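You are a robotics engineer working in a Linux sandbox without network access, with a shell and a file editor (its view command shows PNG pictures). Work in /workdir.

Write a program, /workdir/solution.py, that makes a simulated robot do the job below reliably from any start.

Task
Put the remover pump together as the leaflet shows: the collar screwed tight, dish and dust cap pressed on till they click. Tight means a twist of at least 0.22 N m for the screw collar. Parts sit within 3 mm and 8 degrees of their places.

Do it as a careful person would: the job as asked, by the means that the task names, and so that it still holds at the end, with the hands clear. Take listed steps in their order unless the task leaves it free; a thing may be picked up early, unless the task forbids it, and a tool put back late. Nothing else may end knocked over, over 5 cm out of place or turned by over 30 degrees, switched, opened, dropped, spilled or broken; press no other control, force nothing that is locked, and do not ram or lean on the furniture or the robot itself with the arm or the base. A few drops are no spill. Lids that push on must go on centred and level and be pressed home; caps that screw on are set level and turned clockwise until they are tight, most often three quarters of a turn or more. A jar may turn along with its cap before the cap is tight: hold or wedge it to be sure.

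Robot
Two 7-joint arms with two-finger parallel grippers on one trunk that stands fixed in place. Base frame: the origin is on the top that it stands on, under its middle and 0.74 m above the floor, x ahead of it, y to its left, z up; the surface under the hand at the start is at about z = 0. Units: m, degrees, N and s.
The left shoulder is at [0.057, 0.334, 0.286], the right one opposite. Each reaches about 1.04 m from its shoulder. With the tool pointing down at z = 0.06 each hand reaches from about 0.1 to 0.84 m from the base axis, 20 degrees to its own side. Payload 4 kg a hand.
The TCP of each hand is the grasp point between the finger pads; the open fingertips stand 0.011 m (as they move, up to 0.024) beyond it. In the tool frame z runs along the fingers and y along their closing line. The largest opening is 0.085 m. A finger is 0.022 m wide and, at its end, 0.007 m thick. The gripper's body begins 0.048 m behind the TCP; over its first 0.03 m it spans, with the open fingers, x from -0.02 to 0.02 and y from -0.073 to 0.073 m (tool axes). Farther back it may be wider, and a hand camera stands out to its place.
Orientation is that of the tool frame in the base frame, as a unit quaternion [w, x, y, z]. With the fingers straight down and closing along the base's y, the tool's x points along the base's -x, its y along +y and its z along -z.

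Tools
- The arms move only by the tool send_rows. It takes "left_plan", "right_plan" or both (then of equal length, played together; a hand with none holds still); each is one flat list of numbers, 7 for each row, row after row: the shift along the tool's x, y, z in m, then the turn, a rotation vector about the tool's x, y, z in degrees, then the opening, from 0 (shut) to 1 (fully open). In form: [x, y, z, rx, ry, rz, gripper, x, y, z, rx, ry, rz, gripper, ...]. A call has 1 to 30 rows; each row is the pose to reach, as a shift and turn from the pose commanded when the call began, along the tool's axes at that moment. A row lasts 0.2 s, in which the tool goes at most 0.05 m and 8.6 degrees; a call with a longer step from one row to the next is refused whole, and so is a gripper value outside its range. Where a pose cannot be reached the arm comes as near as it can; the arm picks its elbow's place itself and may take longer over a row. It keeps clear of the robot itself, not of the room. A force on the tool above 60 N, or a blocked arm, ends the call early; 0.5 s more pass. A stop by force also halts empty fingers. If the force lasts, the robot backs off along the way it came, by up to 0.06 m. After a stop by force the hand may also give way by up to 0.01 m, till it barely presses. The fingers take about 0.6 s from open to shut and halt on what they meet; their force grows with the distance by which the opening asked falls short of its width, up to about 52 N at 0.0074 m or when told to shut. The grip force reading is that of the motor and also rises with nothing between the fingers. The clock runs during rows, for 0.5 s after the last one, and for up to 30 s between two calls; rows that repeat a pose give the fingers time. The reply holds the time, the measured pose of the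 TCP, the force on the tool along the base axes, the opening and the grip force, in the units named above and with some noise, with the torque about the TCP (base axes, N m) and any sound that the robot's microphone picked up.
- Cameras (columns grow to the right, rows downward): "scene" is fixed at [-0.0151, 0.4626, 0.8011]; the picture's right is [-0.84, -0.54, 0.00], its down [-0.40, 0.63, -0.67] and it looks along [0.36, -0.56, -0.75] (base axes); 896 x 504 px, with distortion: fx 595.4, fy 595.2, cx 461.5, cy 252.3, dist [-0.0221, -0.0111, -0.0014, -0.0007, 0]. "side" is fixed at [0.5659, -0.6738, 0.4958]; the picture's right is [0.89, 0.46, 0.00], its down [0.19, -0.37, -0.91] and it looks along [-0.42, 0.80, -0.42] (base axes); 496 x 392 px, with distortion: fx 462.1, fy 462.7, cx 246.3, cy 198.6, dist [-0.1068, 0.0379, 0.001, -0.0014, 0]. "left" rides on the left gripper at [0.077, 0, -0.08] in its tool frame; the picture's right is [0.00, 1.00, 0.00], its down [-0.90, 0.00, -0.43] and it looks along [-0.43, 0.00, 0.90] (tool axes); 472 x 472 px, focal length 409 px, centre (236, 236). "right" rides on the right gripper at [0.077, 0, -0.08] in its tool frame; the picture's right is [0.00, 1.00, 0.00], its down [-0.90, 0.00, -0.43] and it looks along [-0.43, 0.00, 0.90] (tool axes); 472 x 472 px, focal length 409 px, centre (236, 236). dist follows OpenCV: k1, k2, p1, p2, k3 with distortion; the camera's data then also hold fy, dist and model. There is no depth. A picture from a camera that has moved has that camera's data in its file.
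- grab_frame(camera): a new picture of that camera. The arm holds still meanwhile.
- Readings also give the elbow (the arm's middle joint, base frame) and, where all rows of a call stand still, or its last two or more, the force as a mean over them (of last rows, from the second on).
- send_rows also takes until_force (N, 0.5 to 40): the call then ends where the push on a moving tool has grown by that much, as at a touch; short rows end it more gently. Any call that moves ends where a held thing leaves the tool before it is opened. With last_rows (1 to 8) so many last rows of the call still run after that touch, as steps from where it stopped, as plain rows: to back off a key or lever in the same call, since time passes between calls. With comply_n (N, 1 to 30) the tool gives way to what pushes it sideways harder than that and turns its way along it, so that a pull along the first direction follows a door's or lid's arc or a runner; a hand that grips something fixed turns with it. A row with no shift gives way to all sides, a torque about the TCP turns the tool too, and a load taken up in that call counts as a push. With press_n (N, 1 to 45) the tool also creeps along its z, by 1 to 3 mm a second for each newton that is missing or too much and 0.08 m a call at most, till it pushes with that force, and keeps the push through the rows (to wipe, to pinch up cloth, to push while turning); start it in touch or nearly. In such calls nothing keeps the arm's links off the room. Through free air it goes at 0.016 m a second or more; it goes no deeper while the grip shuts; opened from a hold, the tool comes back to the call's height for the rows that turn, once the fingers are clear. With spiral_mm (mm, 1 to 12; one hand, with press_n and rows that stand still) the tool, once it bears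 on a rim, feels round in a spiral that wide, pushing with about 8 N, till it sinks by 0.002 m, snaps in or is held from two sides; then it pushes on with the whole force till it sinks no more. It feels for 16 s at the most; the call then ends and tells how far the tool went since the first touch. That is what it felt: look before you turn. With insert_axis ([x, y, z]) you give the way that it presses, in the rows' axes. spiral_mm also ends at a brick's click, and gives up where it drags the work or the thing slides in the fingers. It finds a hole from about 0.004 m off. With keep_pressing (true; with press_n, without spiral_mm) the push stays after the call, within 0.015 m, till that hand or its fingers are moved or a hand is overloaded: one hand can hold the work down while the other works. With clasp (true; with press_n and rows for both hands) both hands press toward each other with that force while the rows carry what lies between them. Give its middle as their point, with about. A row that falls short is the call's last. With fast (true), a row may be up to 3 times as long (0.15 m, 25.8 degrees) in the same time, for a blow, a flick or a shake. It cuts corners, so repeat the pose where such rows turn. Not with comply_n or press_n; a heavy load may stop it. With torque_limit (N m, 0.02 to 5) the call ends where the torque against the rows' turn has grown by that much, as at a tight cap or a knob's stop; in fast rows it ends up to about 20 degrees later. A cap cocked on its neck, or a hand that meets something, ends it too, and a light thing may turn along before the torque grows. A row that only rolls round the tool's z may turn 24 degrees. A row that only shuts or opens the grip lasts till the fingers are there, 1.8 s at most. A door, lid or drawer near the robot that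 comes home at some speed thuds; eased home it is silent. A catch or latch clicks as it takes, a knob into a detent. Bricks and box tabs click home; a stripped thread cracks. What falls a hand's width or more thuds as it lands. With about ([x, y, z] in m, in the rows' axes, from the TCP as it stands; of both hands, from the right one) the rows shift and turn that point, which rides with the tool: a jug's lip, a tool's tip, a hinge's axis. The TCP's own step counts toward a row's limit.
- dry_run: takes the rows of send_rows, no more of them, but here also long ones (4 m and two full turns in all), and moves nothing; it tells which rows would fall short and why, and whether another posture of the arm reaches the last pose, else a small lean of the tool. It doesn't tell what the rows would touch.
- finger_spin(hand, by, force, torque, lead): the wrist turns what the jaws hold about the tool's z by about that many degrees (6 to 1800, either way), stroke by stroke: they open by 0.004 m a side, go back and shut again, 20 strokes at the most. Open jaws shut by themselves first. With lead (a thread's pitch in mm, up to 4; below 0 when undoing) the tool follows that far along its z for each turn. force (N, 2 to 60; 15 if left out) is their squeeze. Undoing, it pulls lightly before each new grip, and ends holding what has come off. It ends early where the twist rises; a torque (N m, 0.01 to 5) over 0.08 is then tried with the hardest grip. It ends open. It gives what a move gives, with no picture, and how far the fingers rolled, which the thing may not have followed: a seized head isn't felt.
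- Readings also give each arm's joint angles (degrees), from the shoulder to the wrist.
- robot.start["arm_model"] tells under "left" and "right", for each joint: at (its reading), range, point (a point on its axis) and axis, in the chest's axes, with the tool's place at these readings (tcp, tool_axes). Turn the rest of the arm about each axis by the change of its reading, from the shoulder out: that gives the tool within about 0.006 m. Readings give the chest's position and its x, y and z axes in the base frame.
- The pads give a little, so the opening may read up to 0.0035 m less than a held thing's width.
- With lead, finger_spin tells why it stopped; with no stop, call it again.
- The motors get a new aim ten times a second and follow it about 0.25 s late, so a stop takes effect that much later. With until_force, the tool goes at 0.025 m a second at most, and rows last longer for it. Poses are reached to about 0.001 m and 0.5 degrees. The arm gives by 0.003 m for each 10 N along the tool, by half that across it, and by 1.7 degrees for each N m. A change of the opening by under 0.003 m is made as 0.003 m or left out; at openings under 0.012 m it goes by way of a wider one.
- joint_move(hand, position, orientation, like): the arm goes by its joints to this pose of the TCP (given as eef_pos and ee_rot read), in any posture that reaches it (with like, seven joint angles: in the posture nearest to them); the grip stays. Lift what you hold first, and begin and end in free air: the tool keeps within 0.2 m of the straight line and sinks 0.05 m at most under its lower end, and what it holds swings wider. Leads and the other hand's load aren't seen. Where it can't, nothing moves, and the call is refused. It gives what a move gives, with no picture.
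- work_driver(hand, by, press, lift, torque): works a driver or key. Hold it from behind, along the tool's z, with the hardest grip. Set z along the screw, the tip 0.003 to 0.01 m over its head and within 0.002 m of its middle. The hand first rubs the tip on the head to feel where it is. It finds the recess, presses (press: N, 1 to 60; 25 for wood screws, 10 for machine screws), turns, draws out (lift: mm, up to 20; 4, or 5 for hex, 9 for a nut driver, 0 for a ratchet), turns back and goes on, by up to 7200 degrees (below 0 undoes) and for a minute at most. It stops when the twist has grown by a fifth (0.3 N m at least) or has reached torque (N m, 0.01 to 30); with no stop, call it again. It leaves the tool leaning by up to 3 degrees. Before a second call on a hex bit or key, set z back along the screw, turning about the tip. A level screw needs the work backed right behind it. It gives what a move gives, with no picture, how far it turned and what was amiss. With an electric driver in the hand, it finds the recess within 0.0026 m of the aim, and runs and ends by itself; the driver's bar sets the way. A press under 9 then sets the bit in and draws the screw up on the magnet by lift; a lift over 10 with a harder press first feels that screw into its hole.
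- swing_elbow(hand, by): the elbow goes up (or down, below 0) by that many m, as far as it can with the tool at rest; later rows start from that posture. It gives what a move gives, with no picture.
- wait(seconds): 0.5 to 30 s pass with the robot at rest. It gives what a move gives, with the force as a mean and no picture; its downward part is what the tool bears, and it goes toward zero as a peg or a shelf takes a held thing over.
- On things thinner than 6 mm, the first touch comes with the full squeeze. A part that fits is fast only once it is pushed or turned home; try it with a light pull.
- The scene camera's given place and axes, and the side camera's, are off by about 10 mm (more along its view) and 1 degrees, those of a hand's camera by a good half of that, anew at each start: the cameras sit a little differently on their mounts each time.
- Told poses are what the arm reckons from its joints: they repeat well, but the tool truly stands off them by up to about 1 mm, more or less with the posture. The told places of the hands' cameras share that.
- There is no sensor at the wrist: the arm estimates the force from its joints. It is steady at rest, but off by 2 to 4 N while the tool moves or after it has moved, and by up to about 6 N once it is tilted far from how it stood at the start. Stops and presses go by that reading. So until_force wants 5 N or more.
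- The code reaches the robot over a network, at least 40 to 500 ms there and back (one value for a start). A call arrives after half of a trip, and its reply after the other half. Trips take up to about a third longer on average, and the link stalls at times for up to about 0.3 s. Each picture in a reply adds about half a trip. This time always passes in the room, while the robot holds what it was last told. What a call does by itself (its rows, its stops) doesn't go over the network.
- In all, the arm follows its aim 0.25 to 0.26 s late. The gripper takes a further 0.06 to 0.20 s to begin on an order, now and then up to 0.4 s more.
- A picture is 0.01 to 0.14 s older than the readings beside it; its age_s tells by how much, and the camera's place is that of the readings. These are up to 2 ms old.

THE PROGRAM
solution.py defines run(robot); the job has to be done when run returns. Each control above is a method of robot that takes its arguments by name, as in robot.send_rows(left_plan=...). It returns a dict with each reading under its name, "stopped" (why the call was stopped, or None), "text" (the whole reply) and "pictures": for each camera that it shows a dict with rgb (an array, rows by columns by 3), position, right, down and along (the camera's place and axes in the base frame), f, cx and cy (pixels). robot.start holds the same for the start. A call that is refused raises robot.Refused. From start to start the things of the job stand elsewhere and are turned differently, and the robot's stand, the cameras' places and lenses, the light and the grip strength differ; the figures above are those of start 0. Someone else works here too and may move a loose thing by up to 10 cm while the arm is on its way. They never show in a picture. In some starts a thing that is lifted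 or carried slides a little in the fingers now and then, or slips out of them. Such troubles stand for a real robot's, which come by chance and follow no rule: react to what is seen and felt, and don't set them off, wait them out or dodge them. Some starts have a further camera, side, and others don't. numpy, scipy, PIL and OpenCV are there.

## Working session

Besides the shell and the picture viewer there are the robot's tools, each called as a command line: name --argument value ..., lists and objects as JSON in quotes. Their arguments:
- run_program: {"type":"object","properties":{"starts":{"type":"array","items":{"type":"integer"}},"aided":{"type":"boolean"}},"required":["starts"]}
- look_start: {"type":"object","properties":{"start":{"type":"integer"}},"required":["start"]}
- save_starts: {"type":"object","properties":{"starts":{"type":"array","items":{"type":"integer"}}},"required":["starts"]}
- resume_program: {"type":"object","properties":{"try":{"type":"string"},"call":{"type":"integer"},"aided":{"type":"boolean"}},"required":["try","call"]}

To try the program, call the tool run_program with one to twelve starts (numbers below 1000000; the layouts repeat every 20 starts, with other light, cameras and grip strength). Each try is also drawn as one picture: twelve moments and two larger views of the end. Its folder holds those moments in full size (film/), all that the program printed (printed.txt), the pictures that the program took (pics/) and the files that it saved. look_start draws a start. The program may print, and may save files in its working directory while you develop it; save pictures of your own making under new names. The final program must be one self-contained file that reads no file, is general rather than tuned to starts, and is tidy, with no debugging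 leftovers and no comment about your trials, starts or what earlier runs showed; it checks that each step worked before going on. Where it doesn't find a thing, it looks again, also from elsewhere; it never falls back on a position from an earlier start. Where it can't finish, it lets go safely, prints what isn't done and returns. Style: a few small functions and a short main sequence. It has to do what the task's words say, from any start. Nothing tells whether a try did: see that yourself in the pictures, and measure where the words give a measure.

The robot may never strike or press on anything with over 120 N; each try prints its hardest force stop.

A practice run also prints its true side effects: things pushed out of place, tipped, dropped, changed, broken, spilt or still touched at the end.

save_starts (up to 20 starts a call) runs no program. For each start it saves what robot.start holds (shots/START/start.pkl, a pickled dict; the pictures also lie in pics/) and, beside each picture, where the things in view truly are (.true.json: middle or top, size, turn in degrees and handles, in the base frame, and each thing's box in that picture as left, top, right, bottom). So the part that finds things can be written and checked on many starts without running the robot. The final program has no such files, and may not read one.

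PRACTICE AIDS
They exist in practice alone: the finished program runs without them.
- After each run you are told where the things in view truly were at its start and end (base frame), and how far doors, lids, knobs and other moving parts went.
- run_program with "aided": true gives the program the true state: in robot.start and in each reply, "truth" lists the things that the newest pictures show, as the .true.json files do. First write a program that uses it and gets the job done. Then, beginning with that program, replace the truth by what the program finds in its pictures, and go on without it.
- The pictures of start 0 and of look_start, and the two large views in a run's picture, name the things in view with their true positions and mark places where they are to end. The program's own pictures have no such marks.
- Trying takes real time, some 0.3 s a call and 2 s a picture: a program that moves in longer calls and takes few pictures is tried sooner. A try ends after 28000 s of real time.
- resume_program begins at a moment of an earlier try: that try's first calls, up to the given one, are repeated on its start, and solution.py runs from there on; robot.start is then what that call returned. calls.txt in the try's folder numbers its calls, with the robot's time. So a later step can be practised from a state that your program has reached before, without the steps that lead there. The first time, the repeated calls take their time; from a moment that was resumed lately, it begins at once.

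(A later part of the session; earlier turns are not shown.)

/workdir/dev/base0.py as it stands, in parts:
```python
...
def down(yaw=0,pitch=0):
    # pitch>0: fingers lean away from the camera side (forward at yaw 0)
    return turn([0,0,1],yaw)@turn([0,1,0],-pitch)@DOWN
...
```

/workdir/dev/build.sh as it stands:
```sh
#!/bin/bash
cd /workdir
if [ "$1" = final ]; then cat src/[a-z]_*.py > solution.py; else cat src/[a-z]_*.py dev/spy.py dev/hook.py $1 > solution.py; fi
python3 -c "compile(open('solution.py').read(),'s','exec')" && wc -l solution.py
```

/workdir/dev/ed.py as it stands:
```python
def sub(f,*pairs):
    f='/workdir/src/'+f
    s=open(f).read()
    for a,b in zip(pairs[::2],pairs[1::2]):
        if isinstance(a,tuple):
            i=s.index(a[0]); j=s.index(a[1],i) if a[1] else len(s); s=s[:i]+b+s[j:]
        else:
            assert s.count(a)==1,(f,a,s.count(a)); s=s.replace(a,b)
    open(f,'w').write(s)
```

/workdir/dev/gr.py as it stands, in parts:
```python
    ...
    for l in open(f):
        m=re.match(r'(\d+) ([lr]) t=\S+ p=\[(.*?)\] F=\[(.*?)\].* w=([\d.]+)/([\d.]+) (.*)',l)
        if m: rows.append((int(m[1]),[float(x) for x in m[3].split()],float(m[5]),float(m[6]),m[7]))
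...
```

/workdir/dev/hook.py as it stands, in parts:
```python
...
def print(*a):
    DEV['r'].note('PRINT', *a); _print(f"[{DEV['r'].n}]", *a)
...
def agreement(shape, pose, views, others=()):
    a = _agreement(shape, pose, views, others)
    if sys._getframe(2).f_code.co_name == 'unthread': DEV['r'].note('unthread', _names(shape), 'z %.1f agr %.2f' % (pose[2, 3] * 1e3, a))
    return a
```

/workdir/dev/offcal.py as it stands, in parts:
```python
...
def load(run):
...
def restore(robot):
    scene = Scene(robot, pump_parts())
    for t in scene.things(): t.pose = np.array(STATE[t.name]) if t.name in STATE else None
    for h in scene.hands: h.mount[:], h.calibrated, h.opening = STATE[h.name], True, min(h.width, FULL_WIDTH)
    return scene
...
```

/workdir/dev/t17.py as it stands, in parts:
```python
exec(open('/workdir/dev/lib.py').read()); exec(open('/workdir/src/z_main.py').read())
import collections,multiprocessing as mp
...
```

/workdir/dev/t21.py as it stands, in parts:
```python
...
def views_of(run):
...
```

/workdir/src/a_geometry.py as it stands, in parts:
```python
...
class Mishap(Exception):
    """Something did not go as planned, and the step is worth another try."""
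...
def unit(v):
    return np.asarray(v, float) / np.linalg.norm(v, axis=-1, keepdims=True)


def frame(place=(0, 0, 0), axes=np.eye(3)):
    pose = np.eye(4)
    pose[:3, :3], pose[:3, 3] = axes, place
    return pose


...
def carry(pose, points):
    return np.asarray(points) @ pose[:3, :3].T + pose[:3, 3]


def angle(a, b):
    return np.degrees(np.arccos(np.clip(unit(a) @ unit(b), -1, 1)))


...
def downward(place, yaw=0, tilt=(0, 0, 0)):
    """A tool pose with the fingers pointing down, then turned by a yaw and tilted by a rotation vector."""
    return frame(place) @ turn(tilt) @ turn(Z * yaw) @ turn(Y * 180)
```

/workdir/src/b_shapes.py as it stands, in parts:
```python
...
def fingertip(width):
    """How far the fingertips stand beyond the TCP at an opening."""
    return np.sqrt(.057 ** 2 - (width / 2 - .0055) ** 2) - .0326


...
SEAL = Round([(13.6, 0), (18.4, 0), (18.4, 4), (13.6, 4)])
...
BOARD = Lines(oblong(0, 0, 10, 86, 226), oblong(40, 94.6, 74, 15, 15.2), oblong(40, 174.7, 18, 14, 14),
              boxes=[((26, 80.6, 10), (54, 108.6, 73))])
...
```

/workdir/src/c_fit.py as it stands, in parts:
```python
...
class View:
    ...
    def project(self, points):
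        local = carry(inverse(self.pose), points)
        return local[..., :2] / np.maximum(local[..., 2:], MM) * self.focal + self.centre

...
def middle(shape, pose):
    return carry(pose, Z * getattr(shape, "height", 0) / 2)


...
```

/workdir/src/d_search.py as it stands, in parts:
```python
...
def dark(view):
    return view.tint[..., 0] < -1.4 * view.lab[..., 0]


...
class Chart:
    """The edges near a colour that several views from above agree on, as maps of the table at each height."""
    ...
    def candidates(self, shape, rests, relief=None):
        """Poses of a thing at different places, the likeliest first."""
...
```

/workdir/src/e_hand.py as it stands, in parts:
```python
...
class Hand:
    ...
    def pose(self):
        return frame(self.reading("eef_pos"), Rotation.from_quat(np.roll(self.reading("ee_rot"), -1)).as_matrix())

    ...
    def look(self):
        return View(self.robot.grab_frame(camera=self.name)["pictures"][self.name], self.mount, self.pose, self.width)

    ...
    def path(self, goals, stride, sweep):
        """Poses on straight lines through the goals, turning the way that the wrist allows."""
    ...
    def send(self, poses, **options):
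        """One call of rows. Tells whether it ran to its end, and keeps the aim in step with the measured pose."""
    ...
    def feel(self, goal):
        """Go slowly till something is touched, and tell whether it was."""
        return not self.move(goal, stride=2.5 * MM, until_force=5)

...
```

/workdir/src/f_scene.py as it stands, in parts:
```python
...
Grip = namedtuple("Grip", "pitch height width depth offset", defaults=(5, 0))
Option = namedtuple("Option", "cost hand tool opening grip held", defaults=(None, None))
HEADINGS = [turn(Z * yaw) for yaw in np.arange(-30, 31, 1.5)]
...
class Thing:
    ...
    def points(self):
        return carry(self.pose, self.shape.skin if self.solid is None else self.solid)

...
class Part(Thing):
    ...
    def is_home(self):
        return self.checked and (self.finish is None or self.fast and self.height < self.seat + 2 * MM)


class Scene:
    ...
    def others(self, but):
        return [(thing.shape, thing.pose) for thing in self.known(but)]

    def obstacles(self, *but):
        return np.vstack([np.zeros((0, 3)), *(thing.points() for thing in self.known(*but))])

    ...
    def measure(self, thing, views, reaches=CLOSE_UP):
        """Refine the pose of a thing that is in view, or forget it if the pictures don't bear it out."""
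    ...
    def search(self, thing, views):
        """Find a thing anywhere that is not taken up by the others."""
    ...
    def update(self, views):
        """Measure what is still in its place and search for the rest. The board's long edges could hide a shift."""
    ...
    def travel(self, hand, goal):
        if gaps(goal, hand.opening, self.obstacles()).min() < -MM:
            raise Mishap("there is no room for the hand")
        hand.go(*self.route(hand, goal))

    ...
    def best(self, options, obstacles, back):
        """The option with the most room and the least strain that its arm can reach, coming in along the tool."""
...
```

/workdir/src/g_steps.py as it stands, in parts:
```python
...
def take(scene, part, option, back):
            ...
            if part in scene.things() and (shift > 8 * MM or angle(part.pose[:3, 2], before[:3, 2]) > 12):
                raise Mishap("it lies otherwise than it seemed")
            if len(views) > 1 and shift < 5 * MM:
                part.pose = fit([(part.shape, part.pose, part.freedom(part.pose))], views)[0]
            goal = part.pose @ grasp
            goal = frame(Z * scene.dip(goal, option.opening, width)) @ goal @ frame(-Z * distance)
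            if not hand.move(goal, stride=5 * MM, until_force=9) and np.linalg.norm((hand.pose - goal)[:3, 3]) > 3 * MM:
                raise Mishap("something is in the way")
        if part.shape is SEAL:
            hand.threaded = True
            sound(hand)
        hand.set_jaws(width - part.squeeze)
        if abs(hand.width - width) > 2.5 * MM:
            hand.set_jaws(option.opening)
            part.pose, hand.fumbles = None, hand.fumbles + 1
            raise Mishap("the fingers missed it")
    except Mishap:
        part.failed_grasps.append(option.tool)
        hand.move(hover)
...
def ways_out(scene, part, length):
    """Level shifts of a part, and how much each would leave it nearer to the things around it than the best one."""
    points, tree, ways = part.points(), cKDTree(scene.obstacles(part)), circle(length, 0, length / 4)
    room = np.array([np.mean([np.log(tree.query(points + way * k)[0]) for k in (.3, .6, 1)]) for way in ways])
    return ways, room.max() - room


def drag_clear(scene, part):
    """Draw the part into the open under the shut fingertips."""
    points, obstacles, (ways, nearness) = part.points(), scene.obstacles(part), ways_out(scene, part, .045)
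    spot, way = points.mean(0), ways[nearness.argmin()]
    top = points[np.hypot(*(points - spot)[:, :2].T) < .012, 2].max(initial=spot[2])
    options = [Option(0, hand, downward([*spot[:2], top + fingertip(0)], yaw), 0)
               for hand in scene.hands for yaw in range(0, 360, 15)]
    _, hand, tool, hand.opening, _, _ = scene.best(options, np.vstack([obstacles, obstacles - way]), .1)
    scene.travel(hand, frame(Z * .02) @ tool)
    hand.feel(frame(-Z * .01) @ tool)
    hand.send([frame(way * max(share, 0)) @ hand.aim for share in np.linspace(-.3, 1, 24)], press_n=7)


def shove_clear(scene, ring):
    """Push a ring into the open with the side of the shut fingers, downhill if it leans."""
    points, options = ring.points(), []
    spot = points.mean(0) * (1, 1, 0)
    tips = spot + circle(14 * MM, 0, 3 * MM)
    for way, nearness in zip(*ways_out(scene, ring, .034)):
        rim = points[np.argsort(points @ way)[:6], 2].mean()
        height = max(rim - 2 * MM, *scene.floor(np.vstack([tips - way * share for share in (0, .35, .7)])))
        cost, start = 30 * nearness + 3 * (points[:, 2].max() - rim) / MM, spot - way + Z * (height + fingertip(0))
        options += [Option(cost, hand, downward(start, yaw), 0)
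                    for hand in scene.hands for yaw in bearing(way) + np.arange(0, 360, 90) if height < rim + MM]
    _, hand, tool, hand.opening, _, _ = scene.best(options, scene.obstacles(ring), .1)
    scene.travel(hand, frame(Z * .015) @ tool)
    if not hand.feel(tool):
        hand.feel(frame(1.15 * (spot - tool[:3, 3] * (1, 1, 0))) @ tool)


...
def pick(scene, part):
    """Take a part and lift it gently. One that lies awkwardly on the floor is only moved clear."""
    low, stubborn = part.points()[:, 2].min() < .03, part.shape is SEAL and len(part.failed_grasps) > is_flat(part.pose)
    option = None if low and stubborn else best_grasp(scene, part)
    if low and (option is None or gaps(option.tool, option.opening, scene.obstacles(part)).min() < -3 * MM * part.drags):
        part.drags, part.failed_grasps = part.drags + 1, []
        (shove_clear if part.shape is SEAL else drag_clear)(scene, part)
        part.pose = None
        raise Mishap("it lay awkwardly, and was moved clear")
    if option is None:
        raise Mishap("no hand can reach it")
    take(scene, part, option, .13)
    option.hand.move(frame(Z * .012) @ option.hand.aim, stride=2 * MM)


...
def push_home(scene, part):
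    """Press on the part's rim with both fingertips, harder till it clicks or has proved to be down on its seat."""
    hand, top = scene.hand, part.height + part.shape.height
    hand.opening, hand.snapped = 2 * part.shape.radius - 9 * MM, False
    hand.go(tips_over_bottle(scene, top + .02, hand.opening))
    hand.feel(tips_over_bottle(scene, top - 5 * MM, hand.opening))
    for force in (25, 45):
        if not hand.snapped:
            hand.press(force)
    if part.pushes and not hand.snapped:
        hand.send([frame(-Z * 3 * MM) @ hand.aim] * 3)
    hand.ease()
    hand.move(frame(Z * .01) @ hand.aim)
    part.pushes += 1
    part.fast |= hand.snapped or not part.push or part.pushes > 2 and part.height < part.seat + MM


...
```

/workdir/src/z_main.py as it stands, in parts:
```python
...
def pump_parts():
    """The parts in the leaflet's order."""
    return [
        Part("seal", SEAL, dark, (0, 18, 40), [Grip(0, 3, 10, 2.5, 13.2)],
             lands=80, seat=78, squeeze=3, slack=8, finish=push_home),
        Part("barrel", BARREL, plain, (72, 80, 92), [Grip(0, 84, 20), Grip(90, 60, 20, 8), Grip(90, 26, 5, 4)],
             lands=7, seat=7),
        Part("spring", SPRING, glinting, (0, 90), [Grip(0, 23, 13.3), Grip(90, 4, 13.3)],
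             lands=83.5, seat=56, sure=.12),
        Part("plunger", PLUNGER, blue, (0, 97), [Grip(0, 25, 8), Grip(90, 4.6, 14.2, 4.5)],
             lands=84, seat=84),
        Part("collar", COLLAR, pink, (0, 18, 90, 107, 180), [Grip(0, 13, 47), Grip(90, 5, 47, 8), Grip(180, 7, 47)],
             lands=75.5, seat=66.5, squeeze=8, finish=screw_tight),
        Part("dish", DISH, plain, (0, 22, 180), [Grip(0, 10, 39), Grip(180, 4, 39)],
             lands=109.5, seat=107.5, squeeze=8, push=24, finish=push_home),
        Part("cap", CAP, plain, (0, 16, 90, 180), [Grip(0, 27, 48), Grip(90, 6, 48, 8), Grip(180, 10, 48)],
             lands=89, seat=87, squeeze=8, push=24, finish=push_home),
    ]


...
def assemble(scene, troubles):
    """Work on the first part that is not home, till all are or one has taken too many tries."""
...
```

View /workdir/v/a.png

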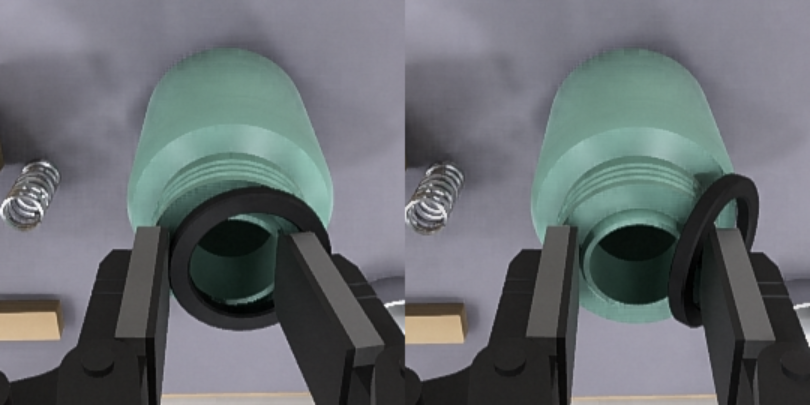

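```bash
cd /workdir && python3 - <<'E'
import glob,re,numpy as np
D=[]
for f in sorted(glob.glob('runs/049_*/trace.txt')+glob.glob('runs/060_*/trace.txt')):
    L=open(f).read().split('\n'); i=next(k for k,l in enumerate(L) if "'press_n': 25" in l)
    z=lambda l:float(re.search(r'p=\[\S+ \S+ (\S+)\]',l).group(1)); w=lambda l:float(re.search(r'w=([\d.]+)',l).group(1))
    D.append((z(L[i])-z(L[i+2]),w(L[i])-w(L[i-1]),w(L[i+1])-w(L[i-1])))
D=np.array(D); print('extra sinking from 45 N: mean %.2f max %.2f; splay at 25: max %.1f; at 45: max %.1f'%(D[:,0].mean(),*D.max(0)))
exec(open('/workdir/dev/ed.py').read())
sub('g_steps.py','''    for force in (25, 45):
''','''    for force in (25, 45) if part.push else (22,):
''',
'''    """Press on the part's rim with both fingertips, harder till it clicks or has proved to be down on its seat."""
''','''    """Press on the part's rim with both fingertips. If it is to click, press harder till it does or proves to be down."""
''',
'''    """Draw the part into the open under the shut fingertips."""
''','''    """Draw the part into the open under the shut fingertips; a ring on its edge so that it topples rather than rolls."""
''',
'''    spot, way = points.mean(0), ways[nearness.argmin()]
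''','''    rolling = (part.shape is SEAL) * np.linalg.norm(np.cross(unit(ways), part.pose[:3, 2]), axis=1)
    way = ways[(nearness + 3 * rolling).argmin()]
    spot = points.mean(0) + (part.shape is SEAL) * way / 8
''',
'''        (shove_clear if part.shape is SEAL else drag_clear)(scene, part)
''','''        (shove_clear if part.shape is SEAL and abs(part.pose[2, 2]) > .5 else drag_clear)(scene, part)
''')
sub('z_main.py','dark, (0, 18, 40),','dark, (0, 18, 40, 70, 90),')
E
cat > dev/t24.py <<'E'
exec(open('/workdir/dev/offcal.py').read().split("if __name__")[0])
np.set_printoptions(precision=1,suppress=True,linewidth=200)
scene,view,g=load('071_start391'); seal=scene.parts[0]; seal.handled=True
g=[n for n in g if n>70]
for k in range(4):
    vs=[view(n) for n in g[6*k:6*k+6]]; seal.pose=None; scene.update(vs)
    print(k,None if seal.pose is None else (middle(SEAL,seal.pose)*1e3,round(angle(seal.pose[:3,2],Z)),round(agreement(SEAL,seal.pose,vs,scene.others(seal)),2)))
E
python3 dev/t24.py; python3 dev/offcal.py 071_start391 > dev/x391.py; cat >> dev/x391.py <<'E'
def _run(robot):
    scene = restore(robot); scene.hand = scene.hands[1]; seal = scene.parts[0]
    seal.pose, seal.handled, seal.tries, scene.surveys = None, True, 16, 1
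    scene.parts[1].tries = 24
    assemble(scene, (Mishap, robot.Refused))
    print('seal home', seal.is_home(), seal.height)
E
dev/build.sh dev/x391.py
```

```text
extra sinking from 45 N: mean -0.04 max 0.60; splay at 25: max 1.1; at 45: max 3.0
0 (array([311.9,  55.9,  28.6]), 93, np.float64(0.68))
1 (array([312.1,  55.7,  29.5]), 93, np.float64(0.7))
2 (array([311.8,  56.1,  29.1]), 87, np.float64(0.68))
3 (array([312.2,  56.2,  29.5]), 86, np.float64(0.61))
1515 solution.py
```

resume_program --try "071_start391" --call 70

```text
start 391: the program ran to its end; ended at 499 s after 153 calls; force stops 0; side effects: craft red reel was pushed out of place; picture: runs/075_start391/film.png
truly, at the start (base frame, m): neck seal middle [0.233, 0.181, 0.02], turned -88.0 degrees; pump barrel middle [0.398, 0.291, 0.011], turned -15.0 degrees; coil spring middle [0.297, 0.16, 0.024], turned -119.0 degrees; pump plunger middle [0.344, 0.32, 0.026], turned -100.0 degrees; screw collar middle [0.382, -0.023, 0.021], turned 134.0 degrees; pump dish middle [0.234, 0.027, 0.018], turned 82.0 degrees; dust cap middle [0.292, -0.112, 0.03], turned -119.0 degrees; pump bottle middle [0.316, 0.094, 0.051], turned -88.0 degrees; remover pump leaflet middle [0.546, 0.101, 0.133], turned -88.0 degrees; small work board middle [0.276, 0.092, 0.037], turned -88.0 degrees; ribbon reel middle [0.582, -0.218, 0.015], turned 2.0 degrees; wrapping paper pack middle [0.552, 0.532, 0.016], turned -85.0 degrees
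truly, at the end (base frame, m): neck seal middle [0.314, 0.063, 0.028], turned -115.0 degrees; pump barrel middle [0.398, 0.291, 0.011], turned -15.0 degrees; coil spring middle [0.297, 0.16, 0.024], turned -119.0 degrees; pump plunger middle [0.344, 0.32, 0.026], turned -100.0 degrees; screw collar middle [0.383, -0.023, 0.021], turned 134.0 degrees; pump dish middle [0.234, 0.027, 0.018], turned 82.0 degrees; dust cap middle [0.292, -0.112, 0.03], turned -119.0 degrees; pump bottle middle [0.318, 0.098, 0.051], turned -88.0 degrees; small work board middle [0.276, 0.092, 0.037], turned -88.0 degrees; remover pump leaflet middle [0.546, 0.101, 0.133], turned -88.0 degrees; purple shorts middle [0.242, 0.64, 0.038], its own corners (two of the hem, then the upper outer ends) [[0.233, 0.594, 0.005], [0.364, 0.608, 0.005], [0.358, 0.712, 0.01], [0.209, 0.733, 0.006]], the middle of its top edge [0.317, 0.663, 0.005], 18% lying open; washing tub middle [0.263, 0.647, 0.043], turned 2.0 degrees; ribbon reel middle [0.639, -0.247, 0.015], turned 3.0 degrees; wrapping paper pack middle [0.552, 0.532, 0.016], turned -85.0 degrees; ribbon reel middle [0.546, -0.349, 0.015], turned 2.0 degrees
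[22] Trouble with the seal: it lay awkwardly, and was moved clear
[38] Trouble with the seal: it is not to be seen
[56] Trouble with the seal: it is not where it was
[75] Trouble with the seal: it lay awkwardly, and was moved clear
[94] Trouble with the seal: it lay awkwardly, and was moved clear
[114] Trouble with the seal: it lay awkwardly, and was moved clear
[133] Trouble with the seal: it lay awkwardly, and was moved clear
[153] Trouble with the seal: it lay awkwardly, and was moved clear
[153] seal home False None
```

```bash
cd /workdir && d=$(ls runs | tail -1); echo $d; grep -E "search seal|PRINT|best (drag|shove|best)|sight seal" runs/$d/trace.txt | cut -c1-150 | head -24; grep -A3 "best drag" runs/$d/trace.txt | grep -v '##' | sed -E 's/ t=[0-9.]+//; s/ M=\[[^]]*\]//; s/ q=.*//' | cut -c1-120 | head -8
```

```text
075_start391
## search seal 6.0s [311.3, 57.9, 28.6] tilt 94 agr 0.60 
## best drag_clear 48 right cost 0.0 strain 0.0 span 0.47 [0.0, 0.0, 0.0, -90.0, -1.0] gaps [6, 6, 11, 6, 6, 8, 13, 6, 31, 52, 44] None 0.1s
## PRINT Trouble with the seal: it lay awkwardly, and was moved clear
## search seal 6.2s NOT FOUND
## PRINT Trouble with the seal: it is not to be seen
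## search seal 5.6s [556.4, -216.4, 0.0] tilt 0 agr 0.37 
## best best_grasp 48 right cost 0.0 strain 0.2 span 0.52 [0.0, 0.0, 0.0, -138.0, -5.0] gaps [99, 99, 99, 99, 99, 99, 81, 63, 42, 39, 36] 0 0.0s
## PRINT Trouble with the seal: it is not where it was
## search seal 6.0s [541.8, -217.9, 11.2] tilt 41 agr 0.39 
## best shove_clear 200 right cost 9.5 strain 0.3 span 0.47 [0.0, 0.0, 0.0, -180.0, -49.0] gaps [96, 99, 99, 96, 88, 80, 65, 65, 29, 49, 73] None 0.2s
## PRINT Trouble with the seal: it lay awkwardly, and was moved clear
## search seal 5.9s [313.2, 63.9, 27.7] tilt 69 agr 0.57 
## best drag_clear 48 right cost 0.0 strain 0.0 span 0.48 [0.0, 0.0, 0.0, -90.0, -2.0] gaps [0, 1, 6, 1, 1, 2, 7, 1, 27, 50, 42] None 0.1s
## PRINT Trouble with the seal: it lay awkwardly, and was moved clear
## search seal 6.0s [567.9, -191.0, 16.9] tilt 69 agr 0.56 
## best drag_clear 48 right cost 0.0 strain 0.3 span 0.54 [0.0, 0.0, 0.0, -180.0, -50.0] gaps [93, 96, 92, 77, 87, 79, 61, 46, 9, 28, 54] None 0.1s
## PRINT Trouble with the seal: it lay awkwardly, and was moved clear
## search seal 6.0s [313.8, 63.5, 28.4] tilt 73 agr 0.52 
## best drag_clear 48 right cost 0.0 strain 0.0 span 0.48 [0.0, 0.0, 0.0, -90.0, -2.0] gaps [2, 2, 7, 2, 2, 4, 9, 2, 29, 51, 43] None 0.1s
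## PRINT Trouble with the seal: it lay awkwardly, and was moved clear
## search seal 7.2s [313.7, 65.6, 27.5] tilt 67 agr 0.60 
## best drag_clear 48 right cost 0.0 strain 0.0 span 0.48 [0.0, 0.0, 0.0, -90.0, -2.0] gaps [1, 1, 6, 1, 1, 2, 7, 1, 27, 50, 42] None 0.1s
## PRINT Trouble with the seal: it lay awkwardly, and was moved clear
## PRINT seal home False None
20 r p=[313.1 51.3 91.2] F=[-1.2 1.6 1.8] w=0.0/29.3  
21 r p=[313.1 49.8 61.6] F=[-0.6 1.4 3.1] w=0.0/30.1 {'until_force': 5} 
--
92 r p=[314.0 56.4 90.1] F=[-1.2 1.4 1.0] w=0.0/30.4  
93 r p=[314.7 56.2 69.5] F=[-1.6 1.4 0.8] w=0.0/30.8 {'until_force': 5} ["stopped in row 11 (right hand): the force on t
--
112 r p=[573.7 -195.7 79.4] F=[-2.1 0.9 1.4] w=0.0/28.9  
113 r p=[573.2 -196.2 52.9] F=[-0.7 0.7 2.4] w=0.0/28.7 {'until_force': 5} ["stopped in row 13 (right hand): the force o
```

```bash
cd /workdir && cat > dev/t25.py <<'E'
exec(open('/workdir/dev/t21.py').read().split("if __name__")[0])
S=[];R=[]
for run in [os.path.basename(d) for p in('050_*','051_*','060_*','061_*','067_*','071_*') for d in sorted(glob.glob('runs/'+p))]:
    scene,vs=views_of(run)
    for views in vs:
        board = next(Chart(views[:3], plain, 3).candidates(BOARD, HEADINGS))
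        for v in views[:3]:
            m=(v.tint[..., 0] < -1.4 * v.lab[..., 0]); c=np.hypot(v.lab[...,1],v.lab[...,2]); yy,xx=np.indices(m.shape)
            for out,p,r in((S,carry(board,[-.04,.09,.02]),40),(R,carry(board,[.295,-.32,.01]),75),(R,carry(board,[.255,-.45,.01]),75)):
                u=v.project(p); k=m&(np.hypot(xx-u[0],yy-u[1])<r)&(yy<290)
                if k.sum()>300: out.append(np.percentile(c[k],(10,50,90)))
for n,a in(('seal',S),('reel',R)): print(n,len(a)); print(np.percentile(a,(0,10,50,90,100),axis=0).T)
E
python3 dev/t25.py
```

```text
seal 155
[[ 0.33  0.42  1.03  1.94  4.91]
 [ 1.05  1.63  2.33  3.52  5.96]
 [ 4.16  4.91  6.27  8.93 13.06]]
reel 32
[[ 1.97  2.58  6.28 10.25 12.18]
 [ 4.26  7.25  9.22 14.48 18.01]
 [ 9.05 10.22 15.43 20.97 23.28]]
```

```bash
cd /workdir && python3 - <<'E'
exec(open('/workdir/dev/ed.py').read())
sub('d_search.py','''    return view.tint[..., 0] < -1.4 * view.lab[..., 0]
''','''    return (view.tint[..., 0] < -1.4 * view.lab[..., 0]) & (np.hypot(view.lab[..., 1], view.lab[..., 2]) < 10)
''')
sub('z_main.py','[Grip(0, 3, 10, 2.5, 13.2)]','[Grip(0, 3, 10, 2.5, 13.2), Grip(90, 2, 36.8)]')
sub('g_steps.py','''        if part.shape is SEAL:
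            hand.threaded = True
''','''        if option.grip.offset:
            hand.threaded = True
''',
('def drag_clear','def shove_clear'),
'''def come_above(scene, part, options, obstacles):
    """Bring the shut fingers to just above the best option, once a close look has shown that the part is there."""
    _, hand, tool, hand.opening, _, _ = scene.best(options, obstacles, .1)
    scene.travel(hand, frame(Z * .11) @ tool)
    if not scene.measure(part, [hand.look()]):
        raise Mishap("it is not where it was")
    scene.travel(hand, frame(Z * .018) @ tool)
    return hand, tool


def drag_clear(scene, part):
    """Draw the part into the open under the shut fingertips; a ring on its edge so that it topples rather than rolls."""
    points, obstacles, (ways, nearness) = part.points(), scene.obstacles(part), ways_out(scene, part, .045)
    rolling = (part.shape is SEAL) * np.linalg.norm(np.cross(unit(ways), part.pose[:3, 2]), axis=1)
    spot, way = points.mean(0), ways[(nearness + 3 * rolling).argmin()]
    top = points[np.hypot(*(points - spot)[:, :2].T) < .012, 2].max(initial=spot[2])
    options = [Option(0, hand, downward([*spot[:2], top + fingertip(0)], yaw), 0)
               for hand in scene.hands for yaw in range(0, 360, 15)]
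    hand, tool = come_above(scene, part, options, np.vstack([obstacles, obstacles - way]))
    hand.feel(frame(-Z * .01) @ tool)
    hand.send([frame(way * max(share, 0)) @ hand.aim for share in np.linspace(-.3, 1, 24)], press_n=7)


''',
'''    _, hand, tool, hand.opening, _, _ = scene.best(options, scene.obstacles(ring), .1)
    scene.travel(hand, frame(Z * .015) @ tool)
''','''    hand, tool = come_above(scene, ring, options, scene.obstacles(ring))
''')
E
python3 dev/t24.py; dev/build.sh dev/x391.py
```

```text
0 (array([311.9,  55.9,  28.6]), 93, np.float64(0.68))
1 (array([312.1,  55.7,  29.5]), 93, np.float64(0.7))
2 (array([311.8,  56.1,  29.1]), 93, np.float64(0.68))
3 (array([312.2,  56.2,  29.5]), 86, np.float64(0.61))
1522 solution.py
```

resume_program --try "071_start391" --call 70

```text
start 391: the program ran to its end; ended at 486 s after 195 calls; force stops 0; side effects: none; picture: runs/076_start391/film.png
truly, at the start (base frame, m): neck seal middle [0.233, 0.181, 0.02], turned -88.0 degrees; pump barrel middle [0.398, 0.291, 0.011], turned -15.0 degrees; coil spring middle [0.297, 0.16, 0.024], turned -119.0 degrees; pump plunger middle [0.344, 0.32, 0.026], turned -100.0 degrees; screw collar middle [0.382, -0.023, 0.021], turned 134.0 degrees; pump dish middle [0.234, 0.027, 0.018], turned 82.0 degrees; dust cap middle [0.292, -0.112, 0.03], turned -119.0 degrees; pump bottle middle [0.316, 0.094, 0.051], turned -88.0 degrees; remover pump leaflet middle [0.546, 0.101, 0.133], turned -88.0 degrees; small work board middle [0.276, 0.092, 0.037], turned -88.0 degrees; ribbon reel middle [0.582, -0.218, 0.015], turned 2.0 degrees; wrapping paper pack middle [0.552, 0.532, 0.016], turned -85.0 degrees
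truly, at the end (base frame, m): neck seal middle [0.317, 0.102, 0.09], turned 2.0 degrees; pump barrel middle [0.398, 0.291, 0.011], turned -15.0 degrees; coil spring middle [0.297, 0.16, 0.024], turned -119.0 degrees; pump plunger middle [0.344, 0.32, 0.026], turned -100.0 degrees; screw collar middle [0.416, 0.013, 0.015], turned 140.0 degrees; pump dish middle [0.234, 0.027, 0.018], turned 82.0 degrees; dust cap middle [0.292, -0.112, 0.03], turned -119.0 degrees; pump bottle middle [0.317, 0.102, 0.051], turned -88.0 degrees; small work board middle [0.276, 0.092, 0.037], turned -88.0 degrees; remover pump leaflet middle [0.546, 0.101, 0.133], turned -88.0 degrees; purple shorts middle [0.242, 0.64, 0.038], its own corners (two of the hem, then the upper outer ends) [[0.233, 0.594, 0.005], [0.364, 0.608, 0.005], [0.358, 0.712, 0.01], [0.209, 0.733, 0.006]], the middle of its top edge [0.317, 0.663, 0.005], 18% lying open; washing tub middle [0.263, 0.647, 0.043], turned 2.0 degrees; wrapping paper pack middle [0.552, 0.532, 0.016], turned -85.0 degrees
[26] Trouble with the seal: it slipped out of the fingers
[50] Trouble with the seal: it slipped out of the fingers
[101] Trouble with the seal: it did not land on its seat
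[132] Trouble with the seal: it did not land on its seat
[195] seal home True 0.07750989358786496
```

```bash
cd /workdir && d=$(ls runs | tail -1); echo $d; grep -E "search seal|PRINT|best (come|best|hand)|sight seal|measure seal" runs/$d/trace.txt | cut -c1-150 | head -20
```

```text
076_start391
## search seal 5.9s [311.5, 58.1, 28.9] tilt 94 agr 0.60 
## best best_grasp 216 right cost 9.8 strain 0.0 span 0.38 [27.0, 6.0, 0.0, -77.0, 28.0] gaps [0, 9, 14, 12, 17, 27, 27, 19, 32, 40, 38] 90 0.2s
## measure seal [312.0, 56.7, 28.9] tilt 98.5 moved [0.5, -1.4, 0.1] agr 0.53  
## measure seal [312.0, 58.2, 28.9] tilt 96.6 moved [-0.1, 1.5, -0.1] agr 0.62  
## PRINT Trouble with the seal: it slipped out of the fingers
## search seal 5.9s [301.7, 65.1, 28.3] tilt 69 agr 0.56 
## best best_grasp 184 right cost 12.4 strain 0.1 span 0.41 [19.0, 6.0, 0.0, -117.0, -18.0] gaps [6, 16, 20, 8, 6, 10, 9, 5, 19, 36, 28] 90 0.2s
## measure seal [302.6, 65.6, 28.2] tilt 69.7 moved [0.9, 0.5, -0.1] agr 0.54  
## measure seal [300.7, 62.3, 28.4] tilt 68.9 moved [-1.9, -3.2, 0.2] agr 0.54  
## PRINT Trouble with the seal: it slipped out of the fingers
## search seal 6.4s [299.1, 64.0, 27.6] tilt 63 agr 0.52 
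## best best_grasp 164 left cost 5.6 strain 0.3 span 0.51 [39.0, -8.0, 0.0, 58.0, -19.0] gaps [8, 19, 25, 25, 2, 13, 21, 22, 48, 45, 35] 0 0.2s
## measure seal [298.9, 64.4, 26.2] tilt 62.0 moved [-0.2, 0.4, -1.4] agr 0.75  
## measure seal [299.6, 65.1, 25.5] tilt 62.3 moved [0.7, 0.7, -0.7] agr 0.69  
## sight seal [316.7, 95.4, 99.4] tilt 0.2 moved [0.8, -0.4, -0.2] agr 0.71  k=0 ev=[0.41 0.37 0.4  0.39 0.36 0.36]
## sight seal [318.2, 98.8, 99.7] tilt 0.8 moved [0.6, 0.3, -0.1] agr 0.67  k=0 ev=[0.37]
## PRINT Trouble with the seal: it did not land on its seat
## sight seal [319.3, 99.5, 99.5] tilt 0.3 moved [2.2, 1.4, 0.1] agr 0.65  k=0 ev=[0.33 0.35 0.29 0.4  0.39 0.2 ]
## sight seal [317.7, 99.3, 99.4] tilt 0.8 moved [0.2, 0.1, -0.2] agr 0.67  k=0 ev=[0.33]
## PRINT Trouble with the seal: it did not land on its seat
```

```bash
cd /workdir && dev/t 076_start391 23 27 75 | grep -v '##'; dev/t 076_start391 48 50 75| grep -v '##'; dev/t 076_start391 72 86 75| grep -v '##'; grep -n -E "(measure|search) collar" runs/076_start391/trace.txt | cut -c1-70; grep -n PRINT runs/076_start391/trace.txt | cut -c1-30
```

```text
24 r p=[314.6 47.5 43.9] F=[-0.6 1.6 3.2] w=45.2/0.0 {uf: 9} 
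25 r p=[314.5 47.4 43.9] F=[0.2 1.5 3.1] w=34.5/0.2  
26 r p=[314.7 47.7 56.3] F=[-0.3 0.6 -0.4] w=34.5/0.2  
27 r p=[299.3 -581.9 330.6] F=[-1.2 2.3 0.9] w=34.5/0.1  ['heard: thud']
48 r p=[303.4 55.2 46.5] F=[-1.2 0.5 1.1] w=45.2/0.1 {uf: 9} 
49 r p=[303.4 55.0 46.5] F=[-0.6 0.3 1.1] w=34.5/0.2  
50 r p=[303.4 54.6 58.2] F=[-0.9 0.9 0.4] w=34.5/0.1  
73 l p=[284.6 55.6 47.2] F=[-1.4 -0.1 2.0] w=17.5/0.0 {uf: 9} 
74 l p=[285.6 58.7 43.7] F=[-1.2 0.9 1.6] w=17.5/0.0 {uf: 5} 
75 l p=[284.4 56.5 45.7] F=[-0.3 0.3 2.9] w=17.5/0.1  
76 l p=[284.5 56.5 45.7] F=[-0.4 0.4 2.9] w=9.5/21.9  
77 l p=[284.4 56.6 57.5] F=[-0.7 1.3 0.3] w=9.5/21.7  
79 l p=[309.9 110.2 120.8] F=[0.1 0.5 1.6] w=9.5/20.9  
81 l p=[310.9 113.2 121.3] F=[0.0 -1.7 0.7] w=9.5/22.0  
83 l p=[311.1 112.8 121.3] F=[0.0 -1.8 0.2] w=9.5/21.4  
84 l p=[310.8 112.7 116.6] F=[0.1 -2.1 -1.0] w=9.5/21.3 {uf: 5} [": FORCE
85 l p=[311.3 113.3 120.9] F=[0.1 -1.0 -1.8] w=9.5/21.7  
86 l p=[312.2 112.6 116.8] F=[0.5 -0.4 -0.6] w=9.5/21.5 {uf: 5} [": FORCE
22:## measure collar [377.7, -23.8, 7.5] tilt 16.9 moved [-0.2, -0.2, 
23:## measure collar [382.4, -23.8, -0.0] tilt 0.0 moved [0.3, -0.2, -
62:## measure collar [380.0, -23.3, 7.1] tilt 14.7 moved [2.3, 0.5, -0
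63:## measure collar [385.7, -23.2, 0.0] tilt 0.0 moved [3.6, 0.5, 0.0
69:## search collar 7.0s [415.7, 12.6, 0.2] tilt 0 agr 0.81 
103:## measure collar [415.7, 12.7, 0.3] tilt 0.0 moved [-0.1, 0.0, 0.
225:## measure collar [415.9, 12.6, 0.4] tilt 0.0 moved [0.2, -0.1, 0.
42:## PRINT Trouble with the s
83:## PRINT Trouble with the s
155:## PRINT Trouble with the 
194:## PRINT Trouble with the 
286:## PRINT seal home True 0.
```

```bash
cd /workdir && python3 - <<'E'
exec(open('/workdir/dev/ed.py').read())
sub('z_main.py','[Grip(0, 3, 10, 2.5, 13.2), Grip(90, 2, 36.8)]','[Grip(0, 3, 10, 2.5, 13.2)]')
sub('g_steps.py','''        if option.grip.offset:
''','''        if part.shape is SEAL:
''')
E
dev/build.sh dev/x391.py
```

```text
1522 solution.py
```

resume_program --try "071_start391" --call 70

```text
start 391: the program ran to its end; ended at 453 s after 159 calls; force stops 0; side effects: none; picture: runs/077_start391/film.png
truly, at the start (base frame, m): neck seal middle [0.233, 0.181, 0.02], turned -88.0 degrees; pump barrel middle [0.398, 0.291, 0.011], turned -15.0 degrees; coil spring middle [0.297, 0.16, 0.024], turned -119.0 degrees; pump plunger middle [0.344, 0.32, 0.026], turned -100.0 degrees; screw collar middle [0.382, -0.023, 0.021], turned 134.0 degrees; pump dish middle [0.234, 0.027, 0.018], turned 82.0 degrees; dust cap middle [0.292, -0.112, 0.03], turned -119.0 degrees; pump bottle middle [0.316, 0.094, 0.051], turned -88.0 degrees; remover pump leaflet middle [0.546, 0.101, 0.133], turned -88.0 degrees; small work board middle [0.276, 0.092, 0.037], turned -88.0 degrees; ribbon reel middle [0.582, -0.218, 0.015], turned 2.0 degrees; wrapping paper pack middle [0.552, 0.532, 0.016], turned -85.0 degrees
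truly, at the end (base frame, m): neck seal middle [0.318, 0.094, 0.09], turned -137.0 degrees; pump barrel middle [0.398, 0.291, 0.011], turned -15.0 degrees; coil spring middle [0.297, 0.16, 0.024], turned -119.0 degrees; pump plunger middle [0.344, 0.32, 0.026], turned -100.0 degrees; screw collar middle [0.383, -0.023, 0.021], turned 134.0 degrees; pump dish middle [0.234, 0.027, 0.018], turned 82.0 degrees; dust cap middle [0.334, -0.055, 0.03], turned -119.0 degrees; pump bottle middle [0.318, 0.095, 0.051], turned -89.0 degrees; small work board middle [0.276, 0.092, 0.037], turned -88.0 degrees; remover pump leaflet middle [0.546, 0.101, 0.133], turned -88.0 degrees; hand towel middle [0.291, -0.802, 0.15], its own corners [[0.172, -1.023, 0.142], [0.18, -1.022, 0.148], [0.185, -1.024, 0.154], [0.177, -1.006, 0.16]], 26% lying open
[24] Trouble with the seal: it lay awkwardly, and was moved clear
[53] Trouble with the seal: it slipped out of the fingers
[95] Trouble with the seal: it slipped out of the fingers
[159] seal home True 0.07720959391290952
```

```bash
cd /workdir && d=$(ls runs | tail -1); echo $d; grep -E "search seal|PRINT|best (come|best|hand)|measure seal|thud" runs/$d/trace.txt | cut -c1-120 | head -16
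```

```text
077_start391
## search seal 6.6s [312.3, 53.9, 28.4] tilt 87 agr 0.66 
## best come_above 48 right cost 0.0 strain 0.1 span 0.48 [0.0, 0.0, 0.0, -105.0, -17.0] gaps [2, 3, 9, 3, 1, 1, 6, 2, 2
## measure seal [312.2, 54.7, 28.2] tilt 84.2 moved [-0.1, 0.8, -0.1] agr 0.47  
## PRINT Trouble with the seal: it lay awkwardly, and was moved clear
## search seal 6.9s [317.5, 45.7, 10.0] tilt 0 agr 0.78 
## best best_grasp 48 left cost 0.5 strain 0.2 span 0.39 [0.0, 0.0, 0.0, 99.0, 4.0] gaps [21, 25, 23, 14, 11, 11, 8, 2, 
## measure seal [317.6, 45.9, 10.0] tilt 0.0 moved [0.0, 0.1, -0.0] agr 0.80  
## measure seal [317.8, 46.2, 10.0] tilt 0.0 moved [0.2, 0.3, -0.0] agr 0.76  
## PRINT Trouble with the seal: it slipped out of the fingers
## search seal 6.8s [331.3, 38.2, 10.0] tilt 0 agr 0.73 
## best best_grasp 48 left cost 0.5 strain 0.2 span 0.40 [0.0, 0.0, 0.0, 102.0, 6.0] gaps [24, 27, 25, 16, 20, 21, 18, 1
## measure seal [331.6, 38.6, 10.0] tilt 0.0 moved [0.3, 0.4, -0.0] agr 0.80  
## measure seal [332.0, 38.8, 10.0] tilt 0.0 moved [0.4, 0.2, -0.0] agr 0.75  
## PRINT Trouble with the seal: it slipped out of the fingers
## search seal 5.2s [330.0, 34.2, 10.0] tilt 0 agr 0.83 
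## best best_grasp 48 left cost 0.5 strain 0.2 span 0.40 [0.0, 0.0, 0.0, 107.0, 12.0] gaps [31, 34, 30, 23, 23, 23, 20, 
```

```bash
cd /workdir && for r in "49 53" "91 95" "133 137"; do dev/t 077_start391 $r 72 | grep -v '##'; done; grep -n -E "search cap|PRINT" runs/077_start391/trace.txt | cut -c1-60; python3 - <<'E'
import re,numpy as np
best=[]
for k,l in enumerate(open('runs/077_start391/trace.txt')):
    if 'search cap' in l: break
    m=re.search(r'p=\[(\S+) (\S+) (\S+)\]',l)
    if m:
        p=np.array(m.groups(),float); best.append((round(np.linalg.norm(p-(292,-112,50))),l[:40]))
print(sorted(best)[:2])
E
```

```text
49 l p=[304.3 43.9 35.4] F=[-0.6 0.2 0.7] w=18.0/0.1  
50 l p=[304.3 43.8 35.6] F=[-0.8 0.1 1.2] w=9.5/11.4  
51 l p=[304.6 44.5 47.5] F=[-0.4 -0.3 -0.6] w=9.5/12.0  
53 l p=[304.8 92.9 125.5] F=[0.3 0.3 1.9] w=6.5/0.0  [': the held thing 
91 l p=[318.4 36.3 35.8] F=[0.5 -0.3 0.9] w=17.5/0.0  
92 l p=[318.4 36.3 35.8] F=[0.5 -0.2 1.0] w=9.5/7.2  
93 l p=[318.3 36.1 46.8] F=[-0.1 -0.4 -0.5] w=9.5/7.0  
95 l p=[304.4 92.3 125.3] F=[-0.8 -0.9 2.5] w=0.0/0.1  [': the held thin
134 l p=[305.8 91.4 125.4] F=[-0.4 -0.7 1.1] w=10.0/11.4  
136 l p=[304.3 90.9 125.5] F=[-0.2 0.1 0.7] w=10.0/11.3  
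137 l p=[305.1 90.4 115.7] F=[-0.5 0.3 1.5] w=10.0/10.8 {uf: 5} [": FORC
39:## PRINT Trouble with the seal: it lay awkwardly, and was
86:## PRINT Trouble with the seal: it slipped out of the fin
128:## search cap 5.5s [334.5, -55.6, 10.1] tilt 0 agr 0.70 
148:## PRINT Trouble with the seal: it slipped out of the fi
242:## PRINT seal home True 0.07720959391290952
[(71, '63 l t=274.7 p=[280.8 -41.9 45.1] F=[-1.'), (72, '60 l t=270.6 p=[280.2 -41.4 45.2] F=[-1.')]
```

```bash
cd /workdir && cat dev/build.sh && dev/build.sh final && awk 'length>130' solution.py | wc -l && wc -l solution.py && ls keep && diff <(cat keep/solution_071.py) solution.py
```

```text
#!/bin/bash
cd /workdir
if [ "$1" = final ]; then cat src/[a-z]_*.py > solution.py; else cat src/[a-z]_*.py dev/spy.py dev/hook.py $1 > solution.py; fi
python3 -c "compile(open('solution.py').read(),'s','exec')" && wc -l solution.py
1383 solution.py
0
1383 solution.py
solution_032.py
solution_037.py
solution_048.py
solution_050.py
solution_061.py
solution_067.py
solution_071.py
src_032
src_037
src_048
src_050
src_060
src_067
src_071
400c400
<     return view.tint[..., 0] < -1.4 * view.lab[..., 0]
---
>     return (view.tint[..., 0] < -1.4 * view.lab[..., 0]) & (np.hypot(view.lab[..., 1], view.lab[..., 2]) < 10)
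957a958,967
> def come_above(scene, part, options, obstacles):
>     """Bring the shut fingers to just above the best option, once a close look has shown that the part is there."""
>     _, hand, tool, hand.opening, _, _ = scene.best(options, obstacles, .1)
>     scene.travel(hand, frame(Z * .11) @ tool)
>     if not scene.measure(part, [hand.look()]):
>         raise Mishap("it is not where it was")
>     scene.travel(hand, frame(Z * .018) @ tool)
>     return hand, tool
> 
> 
959c969
<     """Draw the part into the open under the shut fingertips."""
---
>     """Draw the part into the open under the shut fingertips; a ring on its edge so that it topples rather than rolls."""
961c971,972
<     spot, way = points.mean(0), ways[nearness.argmin()]
---
>     rolling = (part.shape is SEAL) * np.linalg.norm(np.cross(unit(ways), part.pose[:3, 2]), axis=1)
>     spot, way = points.mean(0), ways[(nearness + 3 * rolling).argmin()]
965,966c976
<     _, hand, tool, hand.opening, _, _ = scene.best(options, np.vstack([obstacles, obstacles - way]), .1)
<     scene.travel(hand, frame(Z * .02) @ tool)
---
>     hand, tool = come_above(scene, part, options, np.vstack([obstacles, obstacles - way]))
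982,983c992
<     _, hand, tool, hand.opening, _, _ = scene.best(options, scene.obstacles(ring), .1)
<     scene.travel(hand, frame(Z * .015) @ tool)
---
>     hand, tool = come_above(scene, ring, options, scene.obstacles(ring))
1008c1017
<         (shove_clear if part.shape is SEAL else drag_clear)(scene, part)
---
>         (shove_clear if part.shape is SEAL and abs(part.pose[2, 2]) > .5 else drag_clear)(scene, part)
1235c1244
<     """Press on the part's rim with both fingertips, harder till it clicks or has proved to be down on its seat."""
---
>     """Press on the part's rim with both fingertips. If it is to click, press harder till it does or proves to be down."""
1240c1249
<     for force in (25, 45):
---
>     for force in (25, 45) if part.push else (22,):
1295c1304
<         Part("seal", SEAL, dark, (0, 18, 40), [Grip(0, 3, 10, 2.5, 13.2)],
---
>         Part("seal", SEAL, dark, (0, 18, 40, 70, 90), [Grip(0, 3, 10, 2.5, 13.2)],
```

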